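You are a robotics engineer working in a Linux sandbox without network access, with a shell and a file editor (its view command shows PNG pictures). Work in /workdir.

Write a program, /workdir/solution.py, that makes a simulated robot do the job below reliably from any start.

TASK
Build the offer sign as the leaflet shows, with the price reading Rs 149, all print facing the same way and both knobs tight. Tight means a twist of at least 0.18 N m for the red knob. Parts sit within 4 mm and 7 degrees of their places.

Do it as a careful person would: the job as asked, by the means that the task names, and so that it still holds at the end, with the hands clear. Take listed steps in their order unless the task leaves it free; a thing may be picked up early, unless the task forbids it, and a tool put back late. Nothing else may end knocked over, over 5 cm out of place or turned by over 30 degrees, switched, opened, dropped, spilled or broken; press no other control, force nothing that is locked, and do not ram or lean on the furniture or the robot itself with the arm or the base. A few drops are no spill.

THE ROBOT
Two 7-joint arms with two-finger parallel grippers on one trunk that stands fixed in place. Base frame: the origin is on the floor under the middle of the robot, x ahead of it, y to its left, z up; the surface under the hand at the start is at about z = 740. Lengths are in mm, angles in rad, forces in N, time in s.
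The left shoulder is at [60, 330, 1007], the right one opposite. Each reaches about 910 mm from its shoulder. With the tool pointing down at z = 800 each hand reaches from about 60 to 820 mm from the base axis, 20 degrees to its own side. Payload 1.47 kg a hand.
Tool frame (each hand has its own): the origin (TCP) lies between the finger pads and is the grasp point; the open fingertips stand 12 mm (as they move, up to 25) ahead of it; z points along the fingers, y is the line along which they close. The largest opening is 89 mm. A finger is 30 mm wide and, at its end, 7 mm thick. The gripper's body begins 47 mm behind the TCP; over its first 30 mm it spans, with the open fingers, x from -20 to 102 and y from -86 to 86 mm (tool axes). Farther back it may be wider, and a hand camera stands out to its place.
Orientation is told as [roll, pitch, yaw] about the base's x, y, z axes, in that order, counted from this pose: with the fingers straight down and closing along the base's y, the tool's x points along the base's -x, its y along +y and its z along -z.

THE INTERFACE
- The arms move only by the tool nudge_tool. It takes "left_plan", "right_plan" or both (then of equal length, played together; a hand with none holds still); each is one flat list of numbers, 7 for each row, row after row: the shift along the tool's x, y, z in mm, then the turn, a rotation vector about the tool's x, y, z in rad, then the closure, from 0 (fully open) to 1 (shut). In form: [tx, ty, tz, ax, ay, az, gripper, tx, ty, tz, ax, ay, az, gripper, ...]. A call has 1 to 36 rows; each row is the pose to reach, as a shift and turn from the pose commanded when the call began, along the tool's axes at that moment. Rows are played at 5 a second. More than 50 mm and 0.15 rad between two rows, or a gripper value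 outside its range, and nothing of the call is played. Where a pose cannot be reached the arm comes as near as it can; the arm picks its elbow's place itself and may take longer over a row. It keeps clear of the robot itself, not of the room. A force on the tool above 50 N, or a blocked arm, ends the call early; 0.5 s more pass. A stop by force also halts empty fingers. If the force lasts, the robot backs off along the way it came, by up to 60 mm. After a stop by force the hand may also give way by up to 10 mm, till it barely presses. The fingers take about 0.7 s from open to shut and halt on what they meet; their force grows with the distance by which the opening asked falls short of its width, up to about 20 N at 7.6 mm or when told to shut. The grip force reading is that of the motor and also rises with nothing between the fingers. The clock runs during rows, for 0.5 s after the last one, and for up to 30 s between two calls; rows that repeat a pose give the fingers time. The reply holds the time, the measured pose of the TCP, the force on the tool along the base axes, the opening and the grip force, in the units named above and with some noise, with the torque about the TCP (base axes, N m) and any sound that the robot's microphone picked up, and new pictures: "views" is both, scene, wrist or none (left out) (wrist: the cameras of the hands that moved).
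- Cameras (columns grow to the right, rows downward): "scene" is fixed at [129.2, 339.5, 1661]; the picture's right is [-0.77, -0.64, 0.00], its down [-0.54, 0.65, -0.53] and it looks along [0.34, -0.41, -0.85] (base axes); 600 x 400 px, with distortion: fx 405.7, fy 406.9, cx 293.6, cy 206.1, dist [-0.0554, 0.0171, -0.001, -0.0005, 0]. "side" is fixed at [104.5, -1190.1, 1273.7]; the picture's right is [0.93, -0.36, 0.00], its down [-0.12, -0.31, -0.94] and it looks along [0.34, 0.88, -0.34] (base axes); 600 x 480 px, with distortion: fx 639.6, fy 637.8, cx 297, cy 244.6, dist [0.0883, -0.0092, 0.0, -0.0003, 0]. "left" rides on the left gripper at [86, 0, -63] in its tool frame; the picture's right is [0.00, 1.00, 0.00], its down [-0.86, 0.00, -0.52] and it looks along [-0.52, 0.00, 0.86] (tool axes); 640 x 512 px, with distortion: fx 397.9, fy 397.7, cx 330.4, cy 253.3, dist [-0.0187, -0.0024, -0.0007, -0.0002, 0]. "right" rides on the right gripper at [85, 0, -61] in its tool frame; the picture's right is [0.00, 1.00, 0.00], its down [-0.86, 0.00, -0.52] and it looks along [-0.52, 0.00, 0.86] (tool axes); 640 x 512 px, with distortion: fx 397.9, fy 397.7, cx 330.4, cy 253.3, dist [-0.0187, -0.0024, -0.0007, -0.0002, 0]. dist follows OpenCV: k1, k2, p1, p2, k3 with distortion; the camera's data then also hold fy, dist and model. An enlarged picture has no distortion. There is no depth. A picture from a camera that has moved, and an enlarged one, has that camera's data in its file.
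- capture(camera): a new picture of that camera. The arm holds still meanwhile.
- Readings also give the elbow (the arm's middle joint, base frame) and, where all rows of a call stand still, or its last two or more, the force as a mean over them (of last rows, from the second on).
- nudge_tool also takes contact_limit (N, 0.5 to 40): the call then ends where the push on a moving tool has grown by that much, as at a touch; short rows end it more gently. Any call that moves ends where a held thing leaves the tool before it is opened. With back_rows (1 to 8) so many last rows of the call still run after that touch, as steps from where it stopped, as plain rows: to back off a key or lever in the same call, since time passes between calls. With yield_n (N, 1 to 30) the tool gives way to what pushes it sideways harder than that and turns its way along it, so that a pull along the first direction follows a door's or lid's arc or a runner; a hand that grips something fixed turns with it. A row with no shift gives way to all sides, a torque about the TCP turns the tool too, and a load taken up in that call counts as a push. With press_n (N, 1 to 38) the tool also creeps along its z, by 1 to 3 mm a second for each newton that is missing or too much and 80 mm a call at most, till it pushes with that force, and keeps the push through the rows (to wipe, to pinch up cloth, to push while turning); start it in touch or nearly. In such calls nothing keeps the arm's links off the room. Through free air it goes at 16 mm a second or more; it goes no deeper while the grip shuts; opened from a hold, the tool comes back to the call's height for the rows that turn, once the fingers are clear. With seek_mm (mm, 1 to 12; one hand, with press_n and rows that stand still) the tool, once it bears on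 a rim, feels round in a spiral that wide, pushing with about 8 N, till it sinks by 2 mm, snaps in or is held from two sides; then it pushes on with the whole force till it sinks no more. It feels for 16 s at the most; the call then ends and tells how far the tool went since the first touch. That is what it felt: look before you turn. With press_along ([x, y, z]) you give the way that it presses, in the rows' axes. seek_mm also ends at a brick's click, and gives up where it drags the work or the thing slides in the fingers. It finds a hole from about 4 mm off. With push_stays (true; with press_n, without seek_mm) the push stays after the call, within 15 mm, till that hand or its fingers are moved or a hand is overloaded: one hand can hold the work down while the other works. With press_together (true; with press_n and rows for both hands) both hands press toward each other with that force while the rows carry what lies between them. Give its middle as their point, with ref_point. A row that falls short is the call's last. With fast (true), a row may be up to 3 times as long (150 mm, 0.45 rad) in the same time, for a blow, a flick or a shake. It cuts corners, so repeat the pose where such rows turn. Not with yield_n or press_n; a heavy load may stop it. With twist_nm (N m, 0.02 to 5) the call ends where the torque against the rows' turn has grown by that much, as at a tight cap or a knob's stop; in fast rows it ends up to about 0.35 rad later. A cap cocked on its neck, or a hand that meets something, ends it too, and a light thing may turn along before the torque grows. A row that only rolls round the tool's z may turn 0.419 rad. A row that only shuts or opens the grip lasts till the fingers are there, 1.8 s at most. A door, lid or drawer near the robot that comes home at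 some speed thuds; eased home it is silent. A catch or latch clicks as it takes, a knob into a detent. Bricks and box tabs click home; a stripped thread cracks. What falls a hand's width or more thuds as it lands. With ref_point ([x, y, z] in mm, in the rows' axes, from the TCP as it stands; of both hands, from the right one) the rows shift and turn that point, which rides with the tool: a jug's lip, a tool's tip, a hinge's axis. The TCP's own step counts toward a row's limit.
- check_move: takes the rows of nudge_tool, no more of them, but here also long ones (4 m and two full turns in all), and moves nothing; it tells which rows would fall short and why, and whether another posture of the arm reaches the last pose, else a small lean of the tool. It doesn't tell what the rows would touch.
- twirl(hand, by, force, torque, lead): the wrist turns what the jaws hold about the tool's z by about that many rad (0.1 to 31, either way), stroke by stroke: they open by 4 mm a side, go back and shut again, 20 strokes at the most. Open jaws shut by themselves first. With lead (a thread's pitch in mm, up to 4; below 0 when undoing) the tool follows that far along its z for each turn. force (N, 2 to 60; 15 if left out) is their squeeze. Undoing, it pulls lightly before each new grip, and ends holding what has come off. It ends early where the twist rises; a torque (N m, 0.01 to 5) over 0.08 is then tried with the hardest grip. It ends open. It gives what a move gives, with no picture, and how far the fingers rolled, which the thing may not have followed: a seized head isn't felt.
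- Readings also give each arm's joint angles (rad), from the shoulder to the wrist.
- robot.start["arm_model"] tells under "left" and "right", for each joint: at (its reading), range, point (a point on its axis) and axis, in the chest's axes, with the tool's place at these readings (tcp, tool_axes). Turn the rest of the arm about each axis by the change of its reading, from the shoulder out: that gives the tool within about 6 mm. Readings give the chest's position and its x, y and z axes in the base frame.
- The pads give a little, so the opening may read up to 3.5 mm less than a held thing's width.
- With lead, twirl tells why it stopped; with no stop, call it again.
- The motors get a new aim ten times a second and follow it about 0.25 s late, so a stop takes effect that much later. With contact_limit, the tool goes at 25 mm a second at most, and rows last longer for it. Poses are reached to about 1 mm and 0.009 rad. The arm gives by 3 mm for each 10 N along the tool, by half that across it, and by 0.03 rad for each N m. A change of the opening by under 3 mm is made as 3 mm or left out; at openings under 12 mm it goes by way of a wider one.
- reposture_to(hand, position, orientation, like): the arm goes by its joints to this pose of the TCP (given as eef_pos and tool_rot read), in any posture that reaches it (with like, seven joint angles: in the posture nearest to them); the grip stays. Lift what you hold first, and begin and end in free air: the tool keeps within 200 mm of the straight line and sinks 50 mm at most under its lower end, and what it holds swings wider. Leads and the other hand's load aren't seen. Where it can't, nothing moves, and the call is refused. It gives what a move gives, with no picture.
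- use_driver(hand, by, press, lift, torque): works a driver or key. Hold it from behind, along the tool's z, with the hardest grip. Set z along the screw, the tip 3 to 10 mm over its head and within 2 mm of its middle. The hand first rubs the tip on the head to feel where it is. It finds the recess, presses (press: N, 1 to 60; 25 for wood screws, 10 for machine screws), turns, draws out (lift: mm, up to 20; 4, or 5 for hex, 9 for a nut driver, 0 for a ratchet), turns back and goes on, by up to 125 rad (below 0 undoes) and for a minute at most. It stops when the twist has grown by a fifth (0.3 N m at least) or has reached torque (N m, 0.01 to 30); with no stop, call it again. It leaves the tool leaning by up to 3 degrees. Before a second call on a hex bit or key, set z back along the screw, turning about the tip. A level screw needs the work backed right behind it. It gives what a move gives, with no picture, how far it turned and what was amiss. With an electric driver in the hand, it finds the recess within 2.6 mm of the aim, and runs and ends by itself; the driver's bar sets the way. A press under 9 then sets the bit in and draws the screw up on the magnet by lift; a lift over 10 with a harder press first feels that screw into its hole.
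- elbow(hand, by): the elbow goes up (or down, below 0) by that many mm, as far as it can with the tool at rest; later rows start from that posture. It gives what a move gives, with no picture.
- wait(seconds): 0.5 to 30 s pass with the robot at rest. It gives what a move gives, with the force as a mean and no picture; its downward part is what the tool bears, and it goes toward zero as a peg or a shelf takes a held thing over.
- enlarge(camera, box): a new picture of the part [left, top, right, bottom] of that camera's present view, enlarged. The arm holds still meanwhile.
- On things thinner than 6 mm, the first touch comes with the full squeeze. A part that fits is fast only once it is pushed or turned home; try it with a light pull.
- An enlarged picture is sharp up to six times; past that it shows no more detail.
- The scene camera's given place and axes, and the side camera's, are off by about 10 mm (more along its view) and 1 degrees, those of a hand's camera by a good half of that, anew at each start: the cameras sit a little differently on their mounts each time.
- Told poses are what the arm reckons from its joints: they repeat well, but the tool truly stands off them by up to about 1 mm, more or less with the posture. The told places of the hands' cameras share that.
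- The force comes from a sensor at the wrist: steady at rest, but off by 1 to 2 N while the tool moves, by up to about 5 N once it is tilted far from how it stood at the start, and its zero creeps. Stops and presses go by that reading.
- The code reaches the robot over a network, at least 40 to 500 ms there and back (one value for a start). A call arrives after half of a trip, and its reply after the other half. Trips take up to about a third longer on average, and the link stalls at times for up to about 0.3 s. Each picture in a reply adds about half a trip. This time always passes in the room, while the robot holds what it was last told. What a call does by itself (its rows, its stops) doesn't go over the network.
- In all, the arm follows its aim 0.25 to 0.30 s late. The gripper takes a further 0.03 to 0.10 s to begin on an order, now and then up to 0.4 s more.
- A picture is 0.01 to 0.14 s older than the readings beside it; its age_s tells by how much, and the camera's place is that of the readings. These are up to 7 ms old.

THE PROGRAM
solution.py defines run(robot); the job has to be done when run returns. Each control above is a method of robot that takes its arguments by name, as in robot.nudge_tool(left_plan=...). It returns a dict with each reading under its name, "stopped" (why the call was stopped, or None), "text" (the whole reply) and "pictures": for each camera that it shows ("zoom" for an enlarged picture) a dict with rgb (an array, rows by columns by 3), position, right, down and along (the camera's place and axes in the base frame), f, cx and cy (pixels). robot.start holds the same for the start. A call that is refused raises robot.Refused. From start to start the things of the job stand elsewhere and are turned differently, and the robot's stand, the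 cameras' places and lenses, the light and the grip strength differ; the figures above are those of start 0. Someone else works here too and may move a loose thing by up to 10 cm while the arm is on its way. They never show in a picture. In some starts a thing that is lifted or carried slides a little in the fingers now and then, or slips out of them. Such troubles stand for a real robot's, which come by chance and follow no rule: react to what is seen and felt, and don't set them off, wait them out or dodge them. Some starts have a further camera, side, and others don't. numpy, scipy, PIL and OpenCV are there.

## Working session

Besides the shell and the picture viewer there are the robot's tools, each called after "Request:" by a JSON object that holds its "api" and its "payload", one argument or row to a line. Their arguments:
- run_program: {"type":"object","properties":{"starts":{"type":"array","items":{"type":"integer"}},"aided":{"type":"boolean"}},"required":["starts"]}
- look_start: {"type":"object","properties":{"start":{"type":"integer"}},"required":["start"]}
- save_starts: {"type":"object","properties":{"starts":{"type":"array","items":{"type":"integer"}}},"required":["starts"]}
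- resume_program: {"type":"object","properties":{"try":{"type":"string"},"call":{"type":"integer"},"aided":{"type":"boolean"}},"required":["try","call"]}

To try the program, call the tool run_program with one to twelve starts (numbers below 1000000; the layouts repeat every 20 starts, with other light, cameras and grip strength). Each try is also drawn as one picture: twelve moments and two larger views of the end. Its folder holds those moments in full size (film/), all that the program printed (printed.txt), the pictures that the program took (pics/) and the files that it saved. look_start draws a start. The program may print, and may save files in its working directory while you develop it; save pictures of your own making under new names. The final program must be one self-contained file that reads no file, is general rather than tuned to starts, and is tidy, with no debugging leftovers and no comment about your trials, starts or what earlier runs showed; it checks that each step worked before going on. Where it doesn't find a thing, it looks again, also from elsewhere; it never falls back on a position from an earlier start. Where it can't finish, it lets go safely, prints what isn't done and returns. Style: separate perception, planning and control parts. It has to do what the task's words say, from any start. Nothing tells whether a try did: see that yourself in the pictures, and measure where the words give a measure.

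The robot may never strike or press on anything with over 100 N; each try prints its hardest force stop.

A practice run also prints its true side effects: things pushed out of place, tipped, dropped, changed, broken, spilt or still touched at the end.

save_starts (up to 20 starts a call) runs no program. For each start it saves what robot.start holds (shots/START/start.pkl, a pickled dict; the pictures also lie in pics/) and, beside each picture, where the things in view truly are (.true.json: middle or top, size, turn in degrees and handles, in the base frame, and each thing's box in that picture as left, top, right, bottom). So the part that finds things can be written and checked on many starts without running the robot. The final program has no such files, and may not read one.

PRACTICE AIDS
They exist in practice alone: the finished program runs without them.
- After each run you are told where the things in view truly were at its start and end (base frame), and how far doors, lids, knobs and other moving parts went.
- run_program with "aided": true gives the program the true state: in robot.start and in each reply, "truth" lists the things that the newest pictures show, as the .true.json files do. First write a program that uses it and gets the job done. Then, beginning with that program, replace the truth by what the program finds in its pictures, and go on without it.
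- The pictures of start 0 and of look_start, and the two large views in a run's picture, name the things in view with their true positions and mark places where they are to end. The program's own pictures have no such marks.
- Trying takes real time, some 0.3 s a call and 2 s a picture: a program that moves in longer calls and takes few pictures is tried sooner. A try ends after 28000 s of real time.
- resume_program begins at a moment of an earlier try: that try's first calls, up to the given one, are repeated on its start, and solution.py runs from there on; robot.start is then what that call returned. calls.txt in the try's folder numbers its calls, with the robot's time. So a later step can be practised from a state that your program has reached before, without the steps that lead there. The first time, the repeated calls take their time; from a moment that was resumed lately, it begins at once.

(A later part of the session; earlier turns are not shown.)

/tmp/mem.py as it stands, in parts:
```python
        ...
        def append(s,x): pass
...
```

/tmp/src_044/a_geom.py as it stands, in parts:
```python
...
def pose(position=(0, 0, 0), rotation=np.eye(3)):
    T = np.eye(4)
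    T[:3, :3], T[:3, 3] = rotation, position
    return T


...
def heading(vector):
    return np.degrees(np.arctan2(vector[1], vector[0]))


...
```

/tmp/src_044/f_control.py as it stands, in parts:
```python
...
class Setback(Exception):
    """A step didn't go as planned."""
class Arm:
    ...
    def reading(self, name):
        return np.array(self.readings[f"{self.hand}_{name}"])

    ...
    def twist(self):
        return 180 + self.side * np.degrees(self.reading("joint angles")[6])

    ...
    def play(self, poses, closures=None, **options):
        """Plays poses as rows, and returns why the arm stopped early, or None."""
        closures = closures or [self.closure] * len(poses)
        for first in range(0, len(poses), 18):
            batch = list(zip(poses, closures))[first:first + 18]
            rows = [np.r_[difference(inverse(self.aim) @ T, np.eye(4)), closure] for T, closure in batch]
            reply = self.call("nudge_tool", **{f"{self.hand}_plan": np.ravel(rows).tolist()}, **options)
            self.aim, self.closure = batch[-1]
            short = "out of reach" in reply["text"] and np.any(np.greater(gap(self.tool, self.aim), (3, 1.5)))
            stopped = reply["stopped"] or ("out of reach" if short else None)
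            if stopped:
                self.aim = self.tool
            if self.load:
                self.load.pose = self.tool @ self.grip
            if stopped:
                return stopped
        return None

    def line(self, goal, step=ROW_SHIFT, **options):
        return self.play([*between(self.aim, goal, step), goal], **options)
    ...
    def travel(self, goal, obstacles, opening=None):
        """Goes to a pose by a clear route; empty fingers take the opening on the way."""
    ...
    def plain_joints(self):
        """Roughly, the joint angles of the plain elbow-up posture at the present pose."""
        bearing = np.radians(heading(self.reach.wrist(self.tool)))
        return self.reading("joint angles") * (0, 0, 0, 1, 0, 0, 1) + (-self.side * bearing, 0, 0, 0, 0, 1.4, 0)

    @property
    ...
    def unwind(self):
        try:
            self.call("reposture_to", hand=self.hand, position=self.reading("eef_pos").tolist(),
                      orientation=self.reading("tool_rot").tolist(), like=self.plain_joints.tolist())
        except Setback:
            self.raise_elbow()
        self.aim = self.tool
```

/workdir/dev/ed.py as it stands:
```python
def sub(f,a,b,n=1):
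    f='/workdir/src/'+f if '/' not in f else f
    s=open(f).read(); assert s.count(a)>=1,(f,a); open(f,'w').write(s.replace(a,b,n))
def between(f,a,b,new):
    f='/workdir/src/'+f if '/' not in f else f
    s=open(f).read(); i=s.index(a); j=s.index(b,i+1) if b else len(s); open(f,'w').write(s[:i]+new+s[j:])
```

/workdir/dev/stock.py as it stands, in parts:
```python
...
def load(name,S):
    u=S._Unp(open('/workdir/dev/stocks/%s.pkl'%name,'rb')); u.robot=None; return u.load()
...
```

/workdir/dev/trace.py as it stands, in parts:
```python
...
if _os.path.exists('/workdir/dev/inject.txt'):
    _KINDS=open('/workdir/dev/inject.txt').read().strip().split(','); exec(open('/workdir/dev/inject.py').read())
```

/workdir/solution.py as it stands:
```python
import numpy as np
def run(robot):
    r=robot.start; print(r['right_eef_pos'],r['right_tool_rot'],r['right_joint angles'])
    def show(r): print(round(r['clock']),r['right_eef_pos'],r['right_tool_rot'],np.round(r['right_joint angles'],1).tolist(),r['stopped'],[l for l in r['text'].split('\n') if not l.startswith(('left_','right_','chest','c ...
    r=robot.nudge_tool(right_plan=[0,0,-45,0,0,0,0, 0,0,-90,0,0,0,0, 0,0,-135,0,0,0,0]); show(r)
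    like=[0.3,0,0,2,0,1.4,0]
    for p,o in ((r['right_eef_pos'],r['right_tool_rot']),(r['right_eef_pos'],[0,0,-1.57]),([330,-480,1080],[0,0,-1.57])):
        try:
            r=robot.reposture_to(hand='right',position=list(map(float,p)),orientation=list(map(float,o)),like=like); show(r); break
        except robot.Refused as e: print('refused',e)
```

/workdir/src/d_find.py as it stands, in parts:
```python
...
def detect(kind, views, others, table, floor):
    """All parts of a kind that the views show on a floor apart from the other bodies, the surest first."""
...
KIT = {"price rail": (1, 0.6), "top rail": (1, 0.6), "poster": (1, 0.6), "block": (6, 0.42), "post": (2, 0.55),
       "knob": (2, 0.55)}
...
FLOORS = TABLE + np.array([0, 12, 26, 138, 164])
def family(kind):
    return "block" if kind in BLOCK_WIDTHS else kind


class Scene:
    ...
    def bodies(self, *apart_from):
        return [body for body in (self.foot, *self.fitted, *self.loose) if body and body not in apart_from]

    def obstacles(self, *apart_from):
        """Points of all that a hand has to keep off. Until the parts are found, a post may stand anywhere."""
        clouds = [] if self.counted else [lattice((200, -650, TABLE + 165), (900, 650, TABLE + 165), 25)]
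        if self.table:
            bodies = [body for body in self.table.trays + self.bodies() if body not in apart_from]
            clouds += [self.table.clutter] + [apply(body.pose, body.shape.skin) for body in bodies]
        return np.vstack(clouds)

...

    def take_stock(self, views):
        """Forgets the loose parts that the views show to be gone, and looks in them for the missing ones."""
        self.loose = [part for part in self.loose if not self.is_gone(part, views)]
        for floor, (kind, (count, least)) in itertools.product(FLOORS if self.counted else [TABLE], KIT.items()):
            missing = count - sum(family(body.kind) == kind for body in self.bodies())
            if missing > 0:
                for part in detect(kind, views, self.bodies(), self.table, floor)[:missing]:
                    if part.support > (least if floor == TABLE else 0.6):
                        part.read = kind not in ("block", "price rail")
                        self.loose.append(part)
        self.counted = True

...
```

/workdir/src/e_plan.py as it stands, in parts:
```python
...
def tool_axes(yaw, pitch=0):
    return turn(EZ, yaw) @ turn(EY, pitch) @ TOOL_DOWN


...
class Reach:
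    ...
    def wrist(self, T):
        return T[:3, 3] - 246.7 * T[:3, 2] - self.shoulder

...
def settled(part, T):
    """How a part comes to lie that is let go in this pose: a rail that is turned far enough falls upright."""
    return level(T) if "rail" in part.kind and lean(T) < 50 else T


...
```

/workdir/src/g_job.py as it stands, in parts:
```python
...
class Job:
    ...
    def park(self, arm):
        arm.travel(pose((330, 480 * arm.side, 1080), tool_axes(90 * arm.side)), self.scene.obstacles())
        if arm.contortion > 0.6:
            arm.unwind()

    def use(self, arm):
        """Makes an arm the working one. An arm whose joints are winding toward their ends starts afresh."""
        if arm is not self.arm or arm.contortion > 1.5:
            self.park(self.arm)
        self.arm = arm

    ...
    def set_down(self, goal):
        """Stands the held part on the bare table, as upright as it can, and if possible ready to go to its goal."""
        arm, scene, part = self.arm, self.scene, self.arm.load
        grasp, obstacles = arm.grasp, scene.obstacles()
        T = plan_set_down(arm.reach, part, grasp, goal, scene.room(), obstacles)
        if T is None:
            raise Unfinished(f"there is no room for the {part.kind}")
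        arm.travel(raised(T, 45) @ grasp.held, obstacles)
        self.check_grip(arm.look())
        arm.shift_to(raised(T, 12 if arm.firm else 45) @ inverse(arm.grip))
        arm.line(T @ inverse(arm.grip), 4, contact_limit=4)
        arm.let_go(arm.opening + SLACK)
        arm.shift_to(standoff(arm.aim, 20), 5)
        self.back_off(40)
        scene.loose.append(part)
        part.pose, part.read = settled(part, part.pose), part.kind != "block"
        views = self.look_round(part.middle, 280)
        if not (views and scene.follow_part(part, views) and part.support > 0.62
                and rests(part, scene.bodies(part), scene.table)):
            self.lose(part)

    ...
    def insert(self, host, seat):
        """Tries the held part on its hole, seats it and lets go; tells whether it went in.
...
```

```bash
cd /workdir; cat src/c_vision.py
```

```text
from b_parts import *

# =============================================================================
# Perception: pictures
# =============================================================================


def ramp(values, low, high):
    return np.clip((values - low) / (high - low), 0, 1)


class Camera:
    """A hand's camera: its told place on the tool, how far it sits off that, and how it shows the table's colour."""

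    def __init__(self, picture, tool):
        axes = Rotation.from_matrix(np.c_[picture["right"], picture["down"], picture["along"]])
        self.mount = inverse(tool) @ pose(picture["position"], axes.as_matrix())
        self.error = np.eye(4)
        self.table_colour = None


class View:
    """One picture, without distortion, and what rode on the hand when it was taken."""

    def __init__(self, picture, camera, tool, opening, load=None):
        self.camera, self.tool, self.load = camera, tool, load
        self.screens = [(None, tool, finger_boxes(opening))] + ([(load, load.pose, load.shape.boxes)] if load else [])
        self.focal, self.centre = picture["f"], np.array([picture["cx"], picture["cy"]])
        rgb = np.ascontiguousarray(picture["rgb"])
        if "dist" in picture:
            lens = np.array([[self.focal, 0, picture["cx"]], [0, picture["fy"], picture["cy"]], [0, 0, 1]])
            ideal = lens.copy()
            ideal[1, 1] = self.focal
            rgb = cv2.undistort(rgb, lens, np.array(picture["dist"], float), None, ideal)
        self.image = cv2.GaussianBlur(rgb.astype(np.float32), (0, 0), 0.8)
        self.told = tool @ camera.mount
        self.tones = {}

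    @property
    def pose(self):
        return self.told @ self.camera.error

    def project(self, points):
        """Pixels of base-frame points, and whether each lies in the picture."""
        local = apply(inverse(self.pose), points)
        pixels = self.centre + self.focal * local[..., :2] / np.maximum(local[..., 2:], 1)
        inside = (pixels > 4) & (pixels < np.array(self.image.shape[1::-1]) - 5)
        return pixels, inside.all(axis=-1) & (local[..., 2] > 30)

    def hides(self, points, others, target):
        """Which base-frame points lie behind the fingers, what they hold, or other bodies."""
        eye, result = self.pose[:3, 3], np.zeros(len(points), bool)
        for body, T, boxes in self.screens + [(body, body.pose, body.shape.boxes) for body in others]:
            if body is not target:
                back = inverse(T)
                result |= hidden(apply(back, points), apply(back, eye), boxes, -0.8)
        return result

    def clear(self):
        """The part of the picture that the fingers and their load leave free."""
        if "clear" not in self.tones:
            mask = np.ones(self.image.shape[:2], np.uint8)
            for _, T, boxes in self.screens:
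                for corners in box_corners(boxes + [[-2], [2]]):
                    pixels = np.clip(self.project(apply(T, corners))[0], -3e3, 3e3)
                    cv2.fillConvexPoly(mask, cv2.convexHull(pixels.astype(np.int32)), 0)
            self.tones["clear"] = mask
        return np.float32(self.tones["clear"])

    def tone(self, name):
        """How much each pixel looks like a material, from 0 to 1."""
        if name not in self.tones:
            self.tones[name] = np.uint8(255 * tone_map(self.image, self.camera.table_colour, name) + 0.5)
        return self.tones[name] / np.float32(255)

    def tones_at(self, name, points, others, target):
        """How much each of some base-frame points looks like a material, leaving out the hidden ones."""
        pixels, inside = self.project(points)
        return sample(self.tone(name), pixels[None])[0][inside & ~self.hides(points, others, target)]


def sample(image, pixels):
    pixels = pixels.astype(np.float32)
    return cv2.remap(image, pixels[..., 0], pixels[..., 1], cv2.INTER_LINEAR, borderMode=cv2.BORDER_REPLICATE)


def chroma(colours):
    """Greenness, warmth and brightness, all as logarithms."""
    red, green, blue = np.moveaxis(np.log(colours + 12), -1, 0)
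    return green - (red + blue) / 2, red - blue, (red + green + blue) / 3


def table_colour(views):
    """The commonest colour among the greenish greys of some pictures."""
    colours = np.concatenate([view.image[::6, ::6][view.clear()[::6, ::6] > 0] for view in views])
    green, warm, bright = chroma(colours)
    plain = (np.abs(warm + 0.1) < 0.4) & (bright > np.log(55))
    return np.median(colours[plain & (green > np.percentile(green[plain], 50))], axis=0)


def tone_map(image, table, name):
    green, warm, bright = (value - reference for value, reference in zip(chroma(image), chroma(table)))
    if name == "yellow":
        return ramp(green, 0.05, 0.12) * ramp(warm, 0.15, 0.35) * ramp(3 * green - warm, -0.3, -0.15)
    if name == "red":
        return ramp(-green, 0.2, 0.32) * ramp(warm, 0.35, 0.55)
    if name == "wood":
        return ramp(warm, 0.28, 0.4) * ramp(-np.abs(green + 0.04), -0.16, -0.1)
    green = green - 0.04 * ramp(image.mean(axis=2), 205, 235)
    if name == "table":
        return ramp(-np.abs(green), -0.07, -0.03) * ramp(-np.abs(warm), -0.32, -0.2) * ramp(bright, -1.1, -0.9)
    grey = ramp(-green, 0.03, 0.065) * ramp(green, -0.25, -0.17) * ramp(-warm, -0.42, -0.3)
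    if name == "dark":
        return grey * ramp(-bright, -0.3, -0.1)
    if name == "black":
        return ramp(-bright, 0.3, 0.55) * ramp(-warm, -0.32, -0.2) * np.maximum(grey, ramp(-bright, 0.8, 1.0))
    return grey * ramp(bright, -0.5, -0.1)


# =============================================================================
# Perception: fitting a part's edges to pictures
# =============================================================================


def visible_edges(shape, eye, stride=1):
    """Edge points that an eye in the part's frame sees, their directions, their outward sides,
    and which of them lie on the outline."""
    edges = shape.edges[::stride]
    points, along, first, second, radius = edges[:, :3], edges[:, 3:6], edges[:, 6:9], edges[:, 9:12], edges[:, 12:13]
    rays = unit(points - eye)
    facing = [(normal * rays).sum(axis=1) < -0.02 for normal in (first, second)]
    rim = facing[0] ^ facing[1]
    outward = unit(np.cross(along, rays))
    outward *= np.where((outward * (first + second)).sum(axis=1) < 0, -1, 1)[:, None]
    lift = np.where(rim[:, None], outward, unit(first + second))
    points = points + np.abs(radius) * lift
    seen = np.where(radius[:, 0] < 0, rim, facing[0] | facing[1])
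    seen &= ~hidden(points + (0.3 + 0.5 * np.maximum(radius, 0)) * lift - 0.3 * rays, eye, shape.boxes, 0.1)
    rim &= ~hidden(eye + 3 * (points + 0.65 * outward - eye), eye, shape.boxes, 0)
    return points[seen], along[seen], outward[seen], rim[seen]


class Edges:
    """A body's edges as one view should show them, and what the picture holds across each."""

    def __init__(self, view, body, T, others, spacing):
        camera = view.pose
        self.view, self.shape = view, body.shape
        self.scale = view.focal / np.linalg.norm(body.middle - camera[:3, 3])
        stride = int(np.ceil(spacing / self.scale))
        points, along, outward, rim = visible_edges(body.shape, apply(inverse(T), camera[:3, 3]), stride)
        points = apply(T, points)
        pixels, keep = view.project(points)
        keep &= ~view.hides(points, others, body)
        self.pixels, self.rim, points = pixels[keep], rim[keep], points[keep]
        local = apply(inverse(camera), points)
        along, outward = (v[keep] @ T[:3, :3].T @ camera[:3, :3] for v in (along, outward))
        along, outward = (v[:, :2] * local[:, 2:] - local[:, :2] * v[:, 2:] for v in (along, outward))
        self.normals = unit(along[:, ::-1] * (1, -1))
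        self.normals *= np.where((self.normals * outward).sum(axis=1) < 0, -1, 1)[:, None]
        pull = np.c_[self.normals, -(self.normals * local[:, :2]).sum(axis=1) / local[:, 2]]
        pull = (view.focal / local[:, 2:] * pull) @ camera[:3, :3].T
        self.slopes = np.c_[pull, np.cross(points, pull)]

    def __len__(self):
        return len(self.pixels)

    def across(self, image, reach):
        lines = self.pixels[:, None] + np.arange(-reach, reach + 1)[:, None] * self.normals[:, None]
        along = 1.5 * self.normals[:, None, ::-1] * (1, -1)
        return sum(sample(image, lines + k * along) for k in (-1, 0, 1)) / 3

    def steps(self, reach):
        """The picture's slope across each edge, and the strength of its peaks from 0 to 1."""
        colours = self.across(self.view.image, reach + 1)
        slope = np.linalg.norm(colours[:, 2:] - colours[:, :-2], axis=2)
        contrast = slope / (colours[:, 1:-1].mean(axis=2) + 30)
        peaks = np.zeros(slope.shape, bool)
        peaks[:, 1:-1] = (slope[:, 1:-1] >= slope[:, 2:]) & (slope[:, 1:-1] > slope[:, :-2])
        return slope, peaks * contrast ** 2 / (contrast ** 2 + 0.1 ** 2)

    def nearest(self, reach):
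        """The offset in pixels and the strength of the picture's edge next to each point."""
        slope, strength = self.steps(reach + 1)
        offsets, rows = np.arange(-reach - 1, reach + 2), np.arange(len(self))
        best = np.clip((strength * np.exp(-2 * (offsets / reach) ** 2)).argmax(axis=1), 1, 2 * reach + 1)
        before, at, after = (slope[rows, best + k] for k in (-1, 0, 1))
        fraction = np.clip(0.5 * (before - after) / np.minimum(before - 2 * at + after, -1e-6), -0.5, 0.5)
        return offsets[best] + fraction, strength[rows, best]

    def merits(self, reach):
        """A function of blur: how well each point would sit at each offset, by edges and by colour."""
        strength = self.steps(reach)[1] * np.where(self.rim, 1.0, 0.5)[:, None]
        if self.shape.tone:
            drop = -np.gradient(self.across(self.view.tone(self.shape.tone), reach), axis=1)
            strength = 0.6 * strength + 1.5 * self.rim[:, None] * drop

        def blurred(blur):
            table = gaussian_filter1d(strength, blur, axis=1, mode="constant") * 2.5 * blur
            return np.clip(table, -0.5, 1.2 if self.shape.tone else 0.8)
        return blurred


def search(body, views, freedom, others, start, size, random):
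    """The best pose within about `size` times the freedom, by narrowing random trials."""
    T = twisted(body.pose, freedom @ start)
    sets = [edges for edges in (Edges(view, body, T, others, 6) for view in views) if len(edges) > 3]
    if not sets:
        return start
    slopes = [edges.slopes @ freedom for edges in sets]
    reaches = [int(np.clip(2.5 * size * np.linalg.norm(slope, axis=1).max(), 4, 80)) for slope in slopes]
    merits = [edges.merits(reach) for edges, reach in zip(sets, reaches)]
    trials = size * random.standard_normal((1500, 6))
    for fineness in (7, 12, 20, 32):
        trials[0] = 0
        total = -0.004 * sum(map(len, sets)) * ((start + trials) ** 2).sum(axis=1)
        for slope, reach, merit in zip(slopes, reaches, merits):
            columns = np.clip(slope @ trials.T + reach + 0.5, 0, 2 * reach).astype(np.intp)
            total += np.take_along_axis(merit(max(0.9, reach / fineness)), columns, axis=1).sum(axis=0)
        best = trials[np.argsort(-total)[:30]]
        scatter = (best - best.mean(axis=0)) / np.sqrt(len(best))
        noise = 0.6 * random.standard_normal((900, 30)) @ scatter + 0.03 * size * random.standard_normal((900, 6))
        trials = np.vstack([best[:1], best, best[np.arange(900) % 30 // 2] + noise])
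    return start + best[:3].mean(axis=0)


def faces(view, T):
    """Whether a view looks at the front of a part with this pose."""
    return unit(view.pose[:3, 3] - T[:3, 3]) @ T[:3, 1] < -0.2


def colour_match(body, T, views, others):
    """How well the views show a body's own colour where it would be, from 0 to 1. The hand shades what it holds."""
    tone, points = body.shape.marks or (body.shape.tone, body.shape.core)
    points, values = apply(T, points), []
    for view in views:
        if view.load is not body and (body.kind != "poster" or faces(view, T)):
            values.extend(view.tones_at(tone, points, others, body))
    return ramp(np.mean([0.65, *values]), 0.2, 0.65)


@dataclass
class Fit:
    """A pose; for each view the share and the count of its edge points; and how well the views fix it."""
    pose: np.ndarray
    shares: list
    counts: list
    colour: float
    information: np.ndarray

    @property
    def support(self):
        return self.colour * np.dot(self.shares, self.counts) / (sum(self.counts) + 10)

    @property
    def evidence(self):
        """Edge points borne out, less those that are missing."""
        return np.dot(self.colour * np.array(self.shares) - 0.45, self.counts)


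def fit(body, views, freedom, others=(), rounds=(1.0, 0.35)):
    """Fits a body to the views. Each view may be off a little, as the arm's readings are."""
    random, state = np.random.default_rng(0), np.zeros(6)
    for size in rounds:
        state = search(body, views, freedom, others, state, size, random)
    play = spread(pose(body.middle), 0.4, 0.1)
    offsets = np.zeros((len(views), 6))
    for width in (2.0, 1.4, 1.0, 0.8):
        T = twisted(body.pose, freedom @ state)
        normal, right, terms, shares, counts = np.eye(6), -state, [], [], []
        for view, offset in zip(views, offsets):
            edges = Edges(view, body, twisted(T, play @ offset), others, 3)
            tolerance = width * max(1.0, 0.25 * edges.scale)
            misses, strength = edges.nearest(int(2 * tolerance + 1)) if len(edges) else np.zeros((2, 0))
            weights = 0.3 * strength / (1 + (misses / tolerance) ** 2) ** 2 / tolerance ** 2
            shared, own = edges.slopes @ freedom, edges.slopes @ play
            misses_before = misses + own @ offset
            solver = np.linalg.solve(np.eye(6) + own.T * weights @ own, own.T * weights)
            weighed = shared.T * weights - (shared.T * weights @ own) @ solver
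            normal, right = normal + weighed @ shared, right + weighed @ misses_before
            terms.append((solver, misses_before, shared))
            worth = np.where(edges.rim, 1.0, 0.4)
            hits = ramp(strength, 0.15, 0.5) * ramp(-np.abs(misses) / tolerance, -2.0, -1.0)
            shares.append(hits @ worth / max(worth.sum(), 1))
            counts.append(worth.sum())
        step = np.linalg.solve(normal, right)
        offsets = [solver @ (misses - shared @ step) for solver, misses, shared in terms]
        state = state + step
    back = np.linalg.inv(freedom)
    T = twisted(body.pose, freedom @ state)
    return Fit(T, shares, counts, colour_match(body, T, views, others), back.T @ (normal - np.eye(6)) @ back)


def follow(body, views, others, frame, shifts, turns, wider=4):
    """Fits a body where it is thought to be, or further off if the pictures clearly say so."""
    near = fit(body, views, spread(frame, shifts, turns), others, (0.6,))
    shifts, turns = (np.where(np.greater_equal(sizes, 1), wider, 1) * sizes for sizes in (shifts, turns))
    far = fit(body, views, spread(frame, shifts, turns), others)
    return far if far.evidence > near.evidence + 0.03 * sum(near.counts) + 2 else near


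def shunt(body, views, others):
    """Moves a long part along its length if the views clearly say so; its few cross edges are easily mistaken."""
    start, fits = body.pose, []
    for by in (0, -16, 16, -32, 32):
        body.pose = start @ pose((by, 0, 0))
        fits.append(fit(body, views, spread(body.centred, (6, 1.5, 1.5), (2, 1, 1)), others))
    best, body.pose = max(fits, key=lambda result: result.support), start
    if best.support > fits[0].support + 0.06:
        body.pose, body.support = best.pose, best.support


def follow_held(part, view, others, pads):
    """Updates a held part's pose from the hand's view; the z axis of the pads' frame is the way in which it can slide.

    It counts as unmoved unless a short slide, a long one or any move at all explains clearly more of the picture.
    """
    before, room = part.pose, part.top - pads[2, 3] + 12
    sway = 0.8 + 0.15 * abs((part.middle - pads[:3, 3]) @ pads[:3, 0])
    best = fit(part, [view], spread(pads, 0.3, (0.4, 0.25, 0.4)), others, ())
    if best.counts[0] < 40:
        return
    for slide, shifts, pitch, margin in ((3, (0.6, 0.4, 3), sway, 0.9), (room / 2, (2, 0.4, room / 4), 3, 1.3),
                                         (0, (5, 0.4, 5), 10, 1.3)):
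        part.pose = shifted(before, slide * pads[:3, 2])
        moved = fit(part, [view], spread(pads, shifts, (0.6, pitch, 0.6)), others)
        if moved.shares[0] > best.shares[0] + margin / np.sqrt(moved.counts[0] + 1):
            best = moved
    part.pose = best.pose if best.support > 0.35 else before


# =============================================================================
# Perception: maps of the table
# =============================================================================

CELL = 2.5
MAP_X, MAP_Y = np.arange(200, 1040, CELL), np.arange(-680, 680, CELL)
GRID = np.stack(np.meshgrid(MAP_X, MAP_Y, indexing="ij"), axis=-1)


def layer(view, image, height):
    """A picture drawn onto a level plane."""
    corner = np.array([[0, CELL, MAP_X[0]], [CELL, 0, MAP_Y[0]], [0, 0, height], [0, 0, 1]])
    lens = np.array([[view.focal, 0, view.centre[0]], [0, view.focal, view.centre[1]], [0, 0, 1]])
    mapping = lens @ inverse(view.pose)[:3] @ corner
    drawn = cv2.warpPerspective(image, mapping, GRID.shape[1::-1], flags=cv2.INTER_LINEAR | cv2.WARP_INVERSE_MAP)
    ahead = (GRID - view.pose[:2, 3]) @ view.pose[:2, 2] + (height - view.pose[2, 3]) * view.pose[2, 2] > 0
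    return drawn * (ahead if drawn.ndim == 2 else ahead[..., None])


def tone_slice(views, tone, height):
    """How much the views agree that a material fills each cell of a level plane."""
    seen = sum(layer(view, view.clear(), height) for view in views)
    votes = sum(layer(view, view.clear() * view.tone(tone), height) for view in views)
    return (votes / (seen + 0.1)) ** 2


def rectangle_kernel(length, width, yaw, border):
    """Weights that average over a turned rectangle, less its surroundings."""
    reach = int((np.hypot(length, width) / 2 + border) / CELL) + 1
    x, y = np.mgrid[-reach:reach + 1, -reach:reach + 1] * CELL
    c, s = np.cos(np.radians(yaw)), np.sin(np.radians(yaw))
    outside = np.maximum(np.abs(c * x + s * y) - length / 2, np.abs(c * y - s * x) - width / 2)
    inner, outer = ramp(-outside, -1, 1), ramp(outside, 1, 3) * ramp(-outside, -border - 1, -border + 1)
    return (inner / inner.sum() - outer / outer.sum()).astype(np.float32)


def peaks(scores, least, apart, most):
    """The cells of a map's highest peaks."""
    scores, found = scores.copy(), []
    while len(found) < most and scores.max() > least:
        cell = np.unravel_index(scores.argmax(), scores.shape)
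        found.append(cell)
        cv2.circle(scores, (int(cell[1]), int(cell[0])), int(apart / CELL), -1, -1)
    return found


def rectangles(plane, length, width, least, most):
    """Places and headings at which a map shows a rectangle."""
    rows, columns = np.nonzero(plane > least)
    if not len(rows):
        return []
    crop = np.s_[max(rows.min() - 8, 0):rows.max() + 9, max(columns.min() - 8, 0):columns.max() + 9]
    yaws = np.arange(0, 180, 5 if length > 100 else 15 if length > width else 180)
    scores = np.array([cv2.filter2D(plane[crop], -1, rectangle_kernel(length, width, yaw, 10),
                                    borderType=cv2.BORDER_CONSTANT) for yaw in yaws])
    cells = peaks(scores.max(axis=0), least, 0.45 * length + 6, most)
    return [(GRID[crop][cell], yaws[scores[:, cell[0], cell[1]].argmax()]) for cell in cells]


def map_values(plane, points):
    cells = (np.asarray(points)[..., :2] - (MAP_X[0], MAP_Y[0])) / CELL + 0.5
    cells = np.clip(cells, 0, np.array(plane.shape) - 1).astype(int)
    return plane[cells[..., 0], cells[..., 1]]
```

```bash
cd /workdir; cat dev/t_stock.py dev/stock.py dev/inject.py dev/ed.py; ls dev/stocks; cat dev/t2.sh dev/tr.sh
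```

```text
import sys,time; sys.path.insert(0,'/workdir/dev')
from stock import *
S=load_ns(); det=S.detect
def detect(kind,views,others,table,floor):
    r=det(kind,views,others,table,floor)
    if r: print('     floor',floor-740,' | '.join(S._f(b)+' s%.2f'%b.support for b in r[:2]))
    return r
S.detect=detect
for n in sys.argv[1:] or sorted(f[:-4] for f in os.listdir('/workdir/dev/stocks')):
    sc,views,reach=load(n,S); t=time.process_time(); before=list(sc.loose); print(n); sc.take_stock(views)
    print('   %.1fs missing'%(time.process_time()-t),[k for k,(c,_) in S.KIT.items() if c>sum(S.family(b.kind)==k for b in sc.bodies())],'gone',[b.kind for b in before if b not in sc.loose])
"""stock.py run upto [most]: saves the scene and views at each take_stock after the survey; load(name) gives them back"""
import sys; sys.path.insert(0,'/workdir/dev')
from replay import *
def load(name,S):
    u=S._Unp(open('/workdir/dev/stocks/%s.pkl'%name,'rb')); u.robot=None; return u.load()
if __name__=='__main__':
    def hook(S):
        keys={id(v):k for k,v in S.SHAPES.items()}
        class P(pickle.Pickler):
            def persistent_id(s,o):
                if isinstance(o,S.View): o.tones={}
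                return 'robot' if isinstance(o,S._Rec) else keys.get(id(o))
        fn=S.Scene.take_stock
        def w(self,views,*a):
            if self.counted:
                import copy; sc=copy.copy(self); sc.loose=[S.Body(p.kind,p.pose,p.shape,[],p.support,p.read) for p in self.loose]; sc.fitted=[S.Body(p.kind,p.pose,p.shape) for p in self.fitted]
                f='%s_%d'%(sys.argv[1][-3:],len(S._LOG)); P(open('/workdir/dev/stocks/%s.pkl'%f,'wb')).dump((sc,views,{h:a.reach for h,a in S.job.arms.items()})); print(f,end=' ',flush=True)
            return fn(self,views,*a)
        S.Scene.take_stock=w
    replay(sys.argv[1],int(sys.argv[2]),old=True,hook=hook)
# practice harness: during the whole job, lets a carried part fall at a random row of its first carry
_INJ={'left':None,'rnd':None}
_hold=Arm.hold; _play=Arm.play
def _hold2(self,part,grip,release):
    if _INJ['rnd'] is None:
        _INJ['rnd']=r=np.random.default_rng(int(abs(self.camera.error).sum()*1e6)%2**31)
        _INJ['todo']=[str(r.choice(k.split('|'))) for k in _KINDS]; print('inject',_INJ['todo'])
    _hold(self,part,grip,release); _INJ['left']=None
    if part.kind in _INJ['todo'] and lean(part.pose)<10: _INJ['left']=int(_INJ['rnd'].integers(12,28))
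def _play2(self,poses,closures=None,**o):
    if self.load and _INJ['left'] is not None and not self.empty and len(poses)>1:
        if _INJ['left']<len(poses):
            n=_INJ['left']; _INJ['left']=None
            if n: 
                s=_play(self,poses[:n],None,**o)
                if s: return s
            _INJ['todo'].remove(self.load.kind); _t('DROP',_f(self.load)); print('%.0fs'%_ST['clock'],'DROP',_f(self.load))
            part=self.load; self.load=None; _play(self,[self.aim]*4,[1-(self.opening+7)/OPEN]*4); _play(self,[self.aim],[1.0]); self.load=part
            return 'the held thing left the tool'
        _INJ['left']-=len(poses)
    return _play(self,poses,closures,**o)
Arm.hold=_hold2; Arm.play=_play2
def sub(f,a,b,n=1):
    f='/workdir/src/'+f if '/' not in f else f
    s=open(f).read(); assert s.count(a)>=1,(f,a); open(f,'w').write(s.replace(a,b,n))
def between(f,a,b,new):
    f='/workdir/src/'+f if '/' not in f else f
    s=open(f).read(); i=s.index(a); j=s.index(b,i+1) if b else len(s); open(f,'w').write(s[:i]+new+s[j:])
232_260.pkl
232_282.pkl
232_292.pkl
233_261.pkl
233_395.pkl
233_75.pkl
236_167.pkl
236_461.pkl
236_515.pkl
236_98.pkl
237_110.pkl
237_151.pkl
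237_161.pkl
237_476.pkl
239_108.pkl
239_232.pkl
239_280.pkl
239_324.pkl
239_489.pkl
240_76.pkl
241_244.pkl
241_346.pkl
241_427.pkl
241_503.pkl
241_556.pkl
241_649.pkl
241_672.pkl
242_135.pkl
242_375.pkl
242_387.pkl
242_396.pkl
#!/bin/bash
# t2.sh run from to: condensed trace
awk -v a=$2 -v b=$3 '$1>=a && $1<=b' /workdir/runs/$1/trace.txt | grep -v "wrench\|park\|unwind\|recover\|search\|lose \|follow foot\|gone?\|set_fingers [1-9]" | sed -E "s/= take_stock.*((${4:-rail})@[^|]*).*/stock \1/" | sed -E 's/ +/ /g' | cut -c1-${5:-150}
#!/bin/bash
# tr.sh run from to [exclude-regex] [width]: trace lines between two sim times
awk -v a=$2 -v b=$3 '$1>=a && $1<=b' /workdir/runs/$1/trace.txt | grep -v "${4:-NOTHING}" | cut -c1-${5:-170}
```

```bash
cd /workdir; grep -h -o "stopped[^|]*" runs/0{43,44,49,51}*/trace.txt 2>/dev/null | sed -E 's/[0-9.]+/N/g' | cut -c1-110 | sort | uniq -c | sort -rn | head -20; cat dev/trace.py | head -80
```

```text
     56 stopped in row N (right hand): the torque grew by the amount asked; the commanded pose is now the measured one
     26 stopped in row N (left hand): the force on the tool changed by as much as was asked; the commanded pose now li
     25 stopped: out of reach
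     24 stopped: the held thing left the tool
     19 stopped in row N (right hand): the force on the tool changed by as much as was asked; the commanded pose now l
      5 stopped in row N (left hand): the held thing left the tool; the commanded pose is now the measured one
      4 stopped: stopped in row N (left hand): the held thing left the tool; the commanded pose is now the measured on
      3 stopped in row N (right hand): the held thing left the tool; the commanded pose is now the measured one
      2 stopped: stopped in row N (right hand): the held thing left the tool; the commanded pose is now the measured o
      2 stopped in row N (left hand): the torque grew by the amount asked; the commanded pose is now the measured one
      1 stopped: stopped in row N (left hand): the arm was blocked (forearm on something outside); the commanded pose 
      1 stopped in row N (left hand): the force on the tool passed its limit at N N (the readings are from after the s
      1 stopped in row N (left hand): the arm was blocked (forearm on something outside); the commanded pose is now th
import pickle as _pk, time as _tm, traceback as _tb, os as _os
np.set_printoptions(suppress=True,linewidth=200)
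_LOG=[]; _TR=[]; _ST={'clock':0,'pics':0,'depth':0}
def _t(*a):
    _TR.append('%5.0f #%d p%d '%(_ST['clock'],len(_LOG),_ST['pics'])+' '*_ST['depth']+' '.join(str(x) for x in a))
def _f(x):
    if isinstance(x,Body): return '%s@%s y%d l%d'%(x.kind,np.round(x.middle,1).tolist(),heading(x.pose[:3,0]),lean(x.pose))
    if isinstance(x,Grasp): return 'G(%s a%s w%.0f)'%(np.round(x.tool[:3,3]).astype(int).tolist(),np.round(x.tool[:3,2],1).tolist(),x.width)
    if isinstance(x,Arm): return x.hand
    if isinstance(x,View): return 'view'
    if isinstance(x,np.ndarray): return str(np.round(x[:3,3] if x.shape==(4,4) else x,2).tolist())
    if isinstance(x,(list,tuple)): return '['+','.join(_f(y) for y in x[:12])+']'
    if isinstance(x,float): return '%.1f'%x
    return str(x)
def _wrap(cls,name,after=None,before=True):
    fn=getattr(cls,name)
    def w(self,*a,**k):
        if before: _t(name,*map(_f,a))
        _ST['depth']+=1
        try: r=fn(self,*a,**k)
        except (Setback,Unfinished) as e:
            if not getattr(e,'told',0): _t('!!',type(e).__name__,e); e.told=1; print('%.0fs'%_ST['clock'],name,'!!',e)
            raise
        finally: _ST['depth']-=1
        if after: _t('=',name,after(self,r,*a))
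        return r
    setattr(cls,name,w)
for _n in ('survey','draw_foot_near','find_sign','search','read','lose','pick','set_down','take_anyhow','insert','confirm','tighten','recover','install','park','trace_slip','square_up'):
    if hasattr(Job,_n): _wrap(Job,_n)
_wrap(Scene,'take_stock',lambda s,r,*a:' | '.join(_f(b)+' s%.2f'%b.support for b in s.loose),False)
_wrap(Scene,'study',lambda s,r,*a:_f(a[0])+' '+str(r),False)
_wrap(Arm,'wrench',lambda s,r:_f(r)+' at '+_f(s.tool)+' w%.1f'%s.opening,False)
_wrap(Arm,'set_fingers',lambda s,r,o:'%.0f -> %.1f %sN'%(o,s.reading('gripper_width'),s.reading('gripper_force')),False)
_wrap(Arm,'unwind')
_wrap(Job,'inspect')
_fit=fit; _LAST=[None]
def fit(*a,**k):
    _LAST[0]=_fit(*a,**k); return _LAST[0]
_wrap(Scene,'is_lacking',lambda s,r,p,v:'%s %s %s'%(p.kind,r,(lambda x:(round(float(x.sum())),len(x)))(np.concatenate([w.tones_at('red',apply(p.pose,lattice((-12,-6,11.5),(12,6,11.5),3)),s.bodies(),p) for w in v])) if family(p.kind)=='block' else ''),False) if hasattr(Scene,'is_lacking') else 0
_gone=Scene.is_gone
def _is_gone(s,p,v,*a):
    _LAST[0]=None; r=_gone(s,p,v,*a)
    if r or (p in s.fitted and _LAST[0]): _t('gone?',_f(p),r,'s%.2f c%.2f'%(_LAST[0].support,_LAST[0].colour),np.round(_LAST[0].counts))
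    return r
Scene.is_gone=_is_gone
_persist=Job.persist
def _persist2(s,action,*a):
    def act(*b):
        try: return action(*b)
        except (ValueError,LookupError,cv2.error): _t(_tb.format_exc()); print(_tb.format_exc()[-120:]); raise
    return _persist(s,act,*a)
Job.persist=_persist2
_follow=follow; _FITS=[]
def follow(body,views,others,frame,*a,**k):
    r=_follow(body,views,others,frame,*a,**k); d=difference(inverse(frame)@r.pose@inverse(body.pose)@frame,np.eye(4))
    _t('follow',body.kind,'s%.2f c%.2f'%(r.support,r.colour),np.round(r.shares,2),np.round(r.counts).astype(int),'d',np.round(d[:3],1),np.round(np.degrees(d[3:]),1))
    if _os.environ.get('REPLAY'): _FITS.append((len(_LOG),Body(body.kind,body.pose,body.shape),r,views,body,[Body(o.kind,o.pose,o.shape) for o in others if o is not body]))
    return r
if 'follow_held' in globals():
    _follow_held=follow_held
    def follow_held(part,view,others,pads):
        b=part.pose; _LAST[0]=None; _follow_held(part,view,others,pads); d=difference(inverse(pads)@part.pose@inverse(b)@pads,np.eye(4))
        _t('follow',part.kind,'s%.2f held n%d'%(_LAST[0].shares[0],_LAST[0].counts[0]),'d',np.round(d[:3],1),np.round(np.degrees(d[3:]),1))
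_calibrate=calibrate
def calibrate(camera,sightings,views):
    r=_calibrate(camera,sightings,views); j=jaw_sighting(views); _t('calibrate',len(sightings),_f(r),'jaws %.2f'%j[1].shares[0],np.round(difference(inverse(j[0].tool)@j[1].pose,np.eye(4))[:3],1),np.round(difference(camera.error,np.eye(4))*[1,1,1,1e3,1e3,1e3],1)); return r
_plan_drag=plan_drag
def plan_drag(*a):
    r=_plan_drag(*a); _t('plan_drag',r and (r[0],_f(r[1]),_f(r[2][0]),round(heading(r[2][0][:3,0])),_f(r[2][-1]),round(heading(r[2][-1][:3,0])),len(r[2]))); return r
def _keep(x):
    if not _os.environ.get('REPLAY'):
        with open('rec.part','ab') as f: _pk.dump(x,f)
def _kept():
    if not _LOG: return []
    with open('rec.part','rb') as f: r=[_pk.load(f) for _ in _LOG]
    _os.remove('rec.part'); return r
class _Rec:
    def __init__(s,r): s._r=r; s.start=r.start; s.Refused=r.Refused
    def __getattr__(s,n):
        def c(**k):
```

```bash
cd /workdir; cat > /tmp/e1.py <<'EOF'
import sys; sys.path.insert(0,'/workdir/dev')
from ed import *
sub('f_control.py','''                self.load.pose = self.tool @ self.grip
            if stopped:
                return stopped
''','''                self.load.pose = self.tool @ self.grip
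                if "left the tool" in (stopped or ""):
                    raise Setback(f"the {self.load.kind} has slipped out")
            if stopped:
                return stopped
''')
sub('f_control.py','''        if stopped:
            raise Setback(f"the {self.hand} arm stopped: {stopped}")
''','''        if stopped == "out of reach" and self.contortion > 1.5 and self.aim[2, 3] > TABLE + 200:
            self.unwind()
        if stopped:
            raise Setback(f"the {self.hand} arm stopped: {stopped}")
''')
sub('f_control.py','''        bearing = np.radians(heading(self.reach.wrist(self.tool)))
        return self.reading("joint angles") * (0, 0, 0, 1, 0, 0, 1) + (-self.side * bearing, 0, 0, 0, 0, 1.4, 0)
''','''        swing, roll = self.side * np.radians([-heading(self.reach.wrist(self.tool)), self.reach.twist(self.tool) - 180])
        return np.array([swing, 0, 0, self.reading("joint angles")[3], 0, 1.4, np.clip(roll, -2.8, 2.8)])
''')
sub('g_job.py','''        arm.travel(pose((330, 480 * arm.side, 1080), tool_axes(90 * arm.side)), self.scene.obstacles())
''','''        """Takes a hand aside; one that holds something stays over the table."""
        place = (540, 300 * arm.side, 1120) if arm.load else (330, 480 * arm.side, 1080)
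        arm.travel(pose(place, tool_axes(90 * arm.side)), self.scene.obstacles())
''')
sub('g_job.py','''        part.pose, part.read = settled(part, part.pose), part.kind != "block"
''','''        part.pose, part.read = settled(part, part.pose), part.kind != "block"
        self.use(arm)
''')
sub('d_find.py','''    def take_stock(self, views):''','''    def missing(self, kind):
        return KIT[family(kind)][0] - sum(family(body.kind) == family(kind) for body in self.bodies())

    def take_stock(self, views):''')
between('d_find.py','''        for floor, (kind, (count, least)) in''','''        self.counted = True''','''        for floor, (kind, (_, least)) in itertools.product(FLOORS if self.counted else [TABLE], KIT.items()):
            if self.missing(kind) > 0:
                for part in detect(kind, views, self.bodies(), self.table, floor)[:self.missing(kind)]:
                    if part.support > (least if floor == TABLE else 0.6):
                        part.read = kind not in ("block", "price rail")
                        self.loose.append(part)
''')
sub('/workdir/dev/inject.py',"return 'the held thing left the tool'","raise Setback('the %s has slipped out'%part.kind)")
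EOF
python /tmp/e1.py; grep -n "joint\|range" runs/052_start232/printed.txt | head -5; python - <<'EOF'
import pickle
s=pickle.load(open('/workdir/shots/0/start.pkl','rb')) if __import__('os').path.exists('/workdir/shots/0/start.pkl') else None
print(s['arm_model']['left']['range'])
EOF
```

```text
2:704 [521.2, -184.8, 958.2] [-0.023, -0.009, -2.239] [2.8, -1.1, -1.6, 1.3, 2.1, -1.7, -3.1] None ['right hand out of reach, approached as far as the arm can: row 1 (row 1: joint 6, 7 at its end (1 is at the shoulder); short by 40.0 mm and 0.0 rad)', "right joints allow a turn about the tool's z of: [6.283, 0.0]"]
[[-3.05433, 3.05433], [-2.02458, 2.05949], [-3.05433, 3.05433], [-0.05236, 3.15905], [-3.05433, 3.05433], [-1.65806, 3.10669], [-3.05433, 3.05433]]
```

```bash
cd /workdir; cat src/b_parts.py | sed -n 1,174p | cut -c1-170
```

```text
from a_geom import *

# =============================================================================
# The parts. Each has its origin under its middle, z up and its print toward -y.
# =============================================================================

TABLE = 740.0
SPAN = 100.0
# Heights above the table in the finished sign.
PLATE_TOP, SOCKET_TOP, COLLAR_TOP, SHOULDER, RAIL_TOP, STUD_TOP = 12, 34, 66.6, 147, 157, 168
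BLOCK_WIDTHS = {"Rs": 44, "1": 30, "4": 38, "9": 39, "5": 40, "7": 37}
POCKETS = {"Rs": -59.7, "1": -18.6, "4": 19.4, "9": 61.9}
LABEL_Y = -36.1
STARS = np.arange(-60, 61, 30)
# The strokes of each block's print, as lines through points (x, z) of its face.
STROKES = {
    "Rs": [[(-16, 23), (-16, 52), (-6, 52), (-1, 48), (-1, 42), (-6, 38), (-16, 38)], [(-9, 38), (-1, 23)],
           [(14, 39), (10, 41), (6, 38), (7, 34), (14, 30), (15, 26), (10, 23), (6, 25)]],
    "1": [[(0, 18), (0, 59)]],
    "4": [[(-12, 59), (-12, 38), (12, 38)], [(12, 59), (12, 18)]],
    "9": [[(12, 38), (-12, 38), (-12, 59), (12, 59), (12, 18), (-12, 18)]],
    "5": [[(12, 59), (-12, 59), (-12, 38), (12, 38), (12, 18), (-12, 18)]],
    "7": [[(-12, 59), (12, 59), (12, 18)]],
}


def foot_shape():
    shape = Shape("dark")
    shape.block(250, 100, 0, PLATE_TOP, radius=3)
    for x in (-SPAN, SPAN):
        shape.block(22.8, 22.8, PLATE_TOP, SOCKET_TOP, radius=0.4, x=x)
        shape.rectangle(x, 0, SOCKET_TOP, 16.5, 16.5)
    shape.rectangle(0, LABEL_Y, PLATE_TOP + 0.6, 131, 19.1)
    shape.marks = "dark", lattice((-118, -20, PLATE_TOP), (118, 44, PLATE_TOP), 12)
    return shape


def post_shape():
    shape = Shape(None, symmetry=4)
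    shape.block(11.9, 11.9, 0, 135, radius=0.5)
    shape.block(20.8, 20.8, 49.4, 54.6, radius=0.4)
    shape.solid((-2.2, -2.2, 135), (2.2, 2.2, 155))
    shape.rod(3, 136, 154)
    shape.circle(0, 156, 2)
    shape.marks = "white", np.vstack([lattice((-8, -8, 53), (8, 8, 53), 16), lattice((-3, -3, 135), (3, 3, 135), 6)])
    return shape


def price_rail_shape():
    shape = Shape("red")
    shape.block(226, 25.9, 0, 16, radius=0.5)
    for x in (-SPAN, SPAN):
        shape.rectangle(x, 0, 16, 15, 15)
        shape.rectangle(x, 0, 0, 15, 15, up=-1)
    for x in POCKETS.values():
        shape.rectangle(x, 0, 16, 21.5, 11.5)
    return shape


def top_rail_shape():
    shape = Shape("black", symmetry=2)
    shape.block(226, 26, 0, 9.8, radius=0.5)
    shape.block(161, 10, 9.8, 26, radius=0.3)
    shape.rectangle(0, 0, 26, 156, 4.5)
    for x in (-SPAN, SPAN):
        shape.circle(x, 9.8, 3.5)
    return shape


def block_shape(width):
    shape = Shape("white")
    shape.block(width, 19.9, 10, 66, radius=0.8)
    shape.block(20, 10, 0, 10, radius=0.5)
    return shape


def knob_shape():
    shape = Shape("red", symmetry=10)
    shape.prism(10, 14.06, 5, 16)
    shape.circle(0, 16, 3.3)
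    shape.rod(7.8, 0, 5)
    for half in ((13.2, 4.3), (11.0, 8.2), (4.3, 13.2)):
        shape.solid((-half[0], -half[1], 5), (*half, 16))
    shape.solid((-5.5, -5.5, 0), (5.5, 5.5, 5))
    return shape


def poster_shape():
    """Its lower edge is left out, as a slot hides that."""
    shape = Shape(None)
    shape.block(150, 1.2, 0, 70)
    shape.edge((-75, -0.6, 52), (75, -0.6, 52), -EY)
    shape.edges = shape.edges[shape.edges[:, 2] > 18]
    shape.marks = "yellow", lattice((-66, 0, 29), (66, 0, 47), 20)
    return shape


def tray_shape(length, width):
    shape = Shape(None)
    x, y = length / 2, width / 2
    for low, high in (((-x, -y), (x, 4 - y)), ((-x, y - 4), (x, y)), ((-x, -y), (4 - x, y)), ((x - 4, -y), (x, y))):
        shape.solid((*low, 8), (*high, 14))
    return shape


def jaws_shape():
    """The outline of the open fingers as the hand's camera sees it, in the tool frame."""
    shape = Shape(None)
    shape.solid((-1, -1, -1), (1, 1, 1))
    for side in (1, -1):
        shape.edge((15, 52.6 * side, 3), (15, 52.6 * side, 10), EX, side * EY)
        shape.edge((15, 48.6 * side, 11), (15, 51.6 * side, 11), EX, EZ)
        shape.edge((13, 44.6 * side, 10.55), (-12, 44.6 * side, 10.55), -side * EY, EZ)
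        shape.edge((-14, 44.6 * side, 8.5), (-14, 44.6 * side, -3.5), -side * EY, -EX)
    shape.marks = "black", lattice((0, -48, 0), (0, 48, 0), 96)
    return shape


SHAPES = {"jaws": jaws_shape(), "foot": foot_shape(), "post": post_shape(), "price rail": price_rail_shape(),
          "top rail": top_rail_shape(), "knob": knob_shape(), "poster": poster_shape(),
          "block": block_shape(38), **{text: block_shape(width) for text, width in BLOCK_WIDTHS.items()}}


@dataclass(eq=False)
class Body:
    """A thing in the room, the views that it was found in, and whether its front is known."""
    kind: str
    pose: np.ndarray
    shape: Shape = None
    views: list = field(default_factory=list)
    support: float = 0.0
    read: bool = False

    def __post_init__(self):
        self.shape = self.shape or SHAPES[self.kind]

    @property
    def middle(self):
        return apply(self.pose, self.shape.middle)

    @property
    def centred(self):
        return pose(self.middle, self.pose[:3, :3])

    @property
    def bottom(self):
        return apply(self.pose, self.shape.corners)[:, 2].min()

    @property
    def top(self):
        return apply(self.pose, self.shape.corners)[:, 2].max()


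def fingertip(opening):
    """How far the fingertips stand ahead of the TCP."""
    return np.sqrt(55 ** 2 - (opening / 2 - 9) ** 2) - 29.7


def finger_boxes(opening):
    """Both fingers with their links and the palm, in the tool frame."""
    half, tip = opening / 2, fingertip(opening)
    finger = np.array([[(-16, half, tip - 42), (16, half + 7, tip)],
                       [(-9, half + 7, tip - 42), (9, half + 14, tip - 6)],
                       [(-14, half + 1, tip - 62), (14, half + 22, tip - 42)],
                       [(-14, 0.6 * half, tip - 95), (14, 0.74 * half + 53.5, tip - 52)]])
    mirrored = np.sort(finger * (1, -1, 1), axis=1)
    return np.concatenate([finger, mirrored, [[(-22, -54, -80), (22, 54, -47)]]])


def hand_boxes(opening):
    """The whole hand with its wrist and camera, in the tool frame."""
    rest = [[(-38, -54, -150), (38, 54, -80)], [(-45, -45, -290), (45, 45, -150)],
            [(70, -15, -94), (108, 15, -56)], [(30, -7, -130), (80, 7, -80)], [(-60, -20, -116), (-30, 20, -74)]]
    return np.concatenate([finger_boxes(opening), rest])
```

```bash
cd /workdir; grep -h "is_lacking" runs/0{43,44,45,46,48,51}*/trace.txt | grep "(" | sed -E 's/.*is_lacking //' | awk '{gsub(/[(),]/,""); printf "%s %s %d/%d\n",$1,$2,$3,$4}' | sort -t' ' -k3 -n | tail -12; grep -h "is_lacking" runs/0{43,44,45,46,48,51}*/trace.txt | grep -c "("; sed -n 1,400p runs/051_start233/trace.txt | grep -n "DROP" ; grep DROP runs/051_start233/trace.txt
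```

```text
Rs False 5/68
Rs False 5/90
Rs False 6/45
Rs False 7/64
Rs False 7/88
Rs False 7/90
Rs False 7/90
Rs False 9/45
Rs False 9/65
Rs False 9/66
1 True 56/70
Rs True 57/74
120
22:  138 #63 p14   DROP post@[529.2, 71.4, 892.3] y-144 l0
141:  408 #235 p46   DROP 1@[504.2, -18.2, 865.6] y-119 l0
227:  649 #383 p72   DROP top rail@[517.0, 14.3, 969.7] y-97 l0
  138 #63 p14   DROP post@[529.2, 71.4, 892.3] y-144 l0
  408 #235 p46   DROP 1@[504.2, -18.2, 865.6] y-119 l0
  649 #383 p72   DROP top rail@[517.0, 14.3, 969.7] y-97 l0
```

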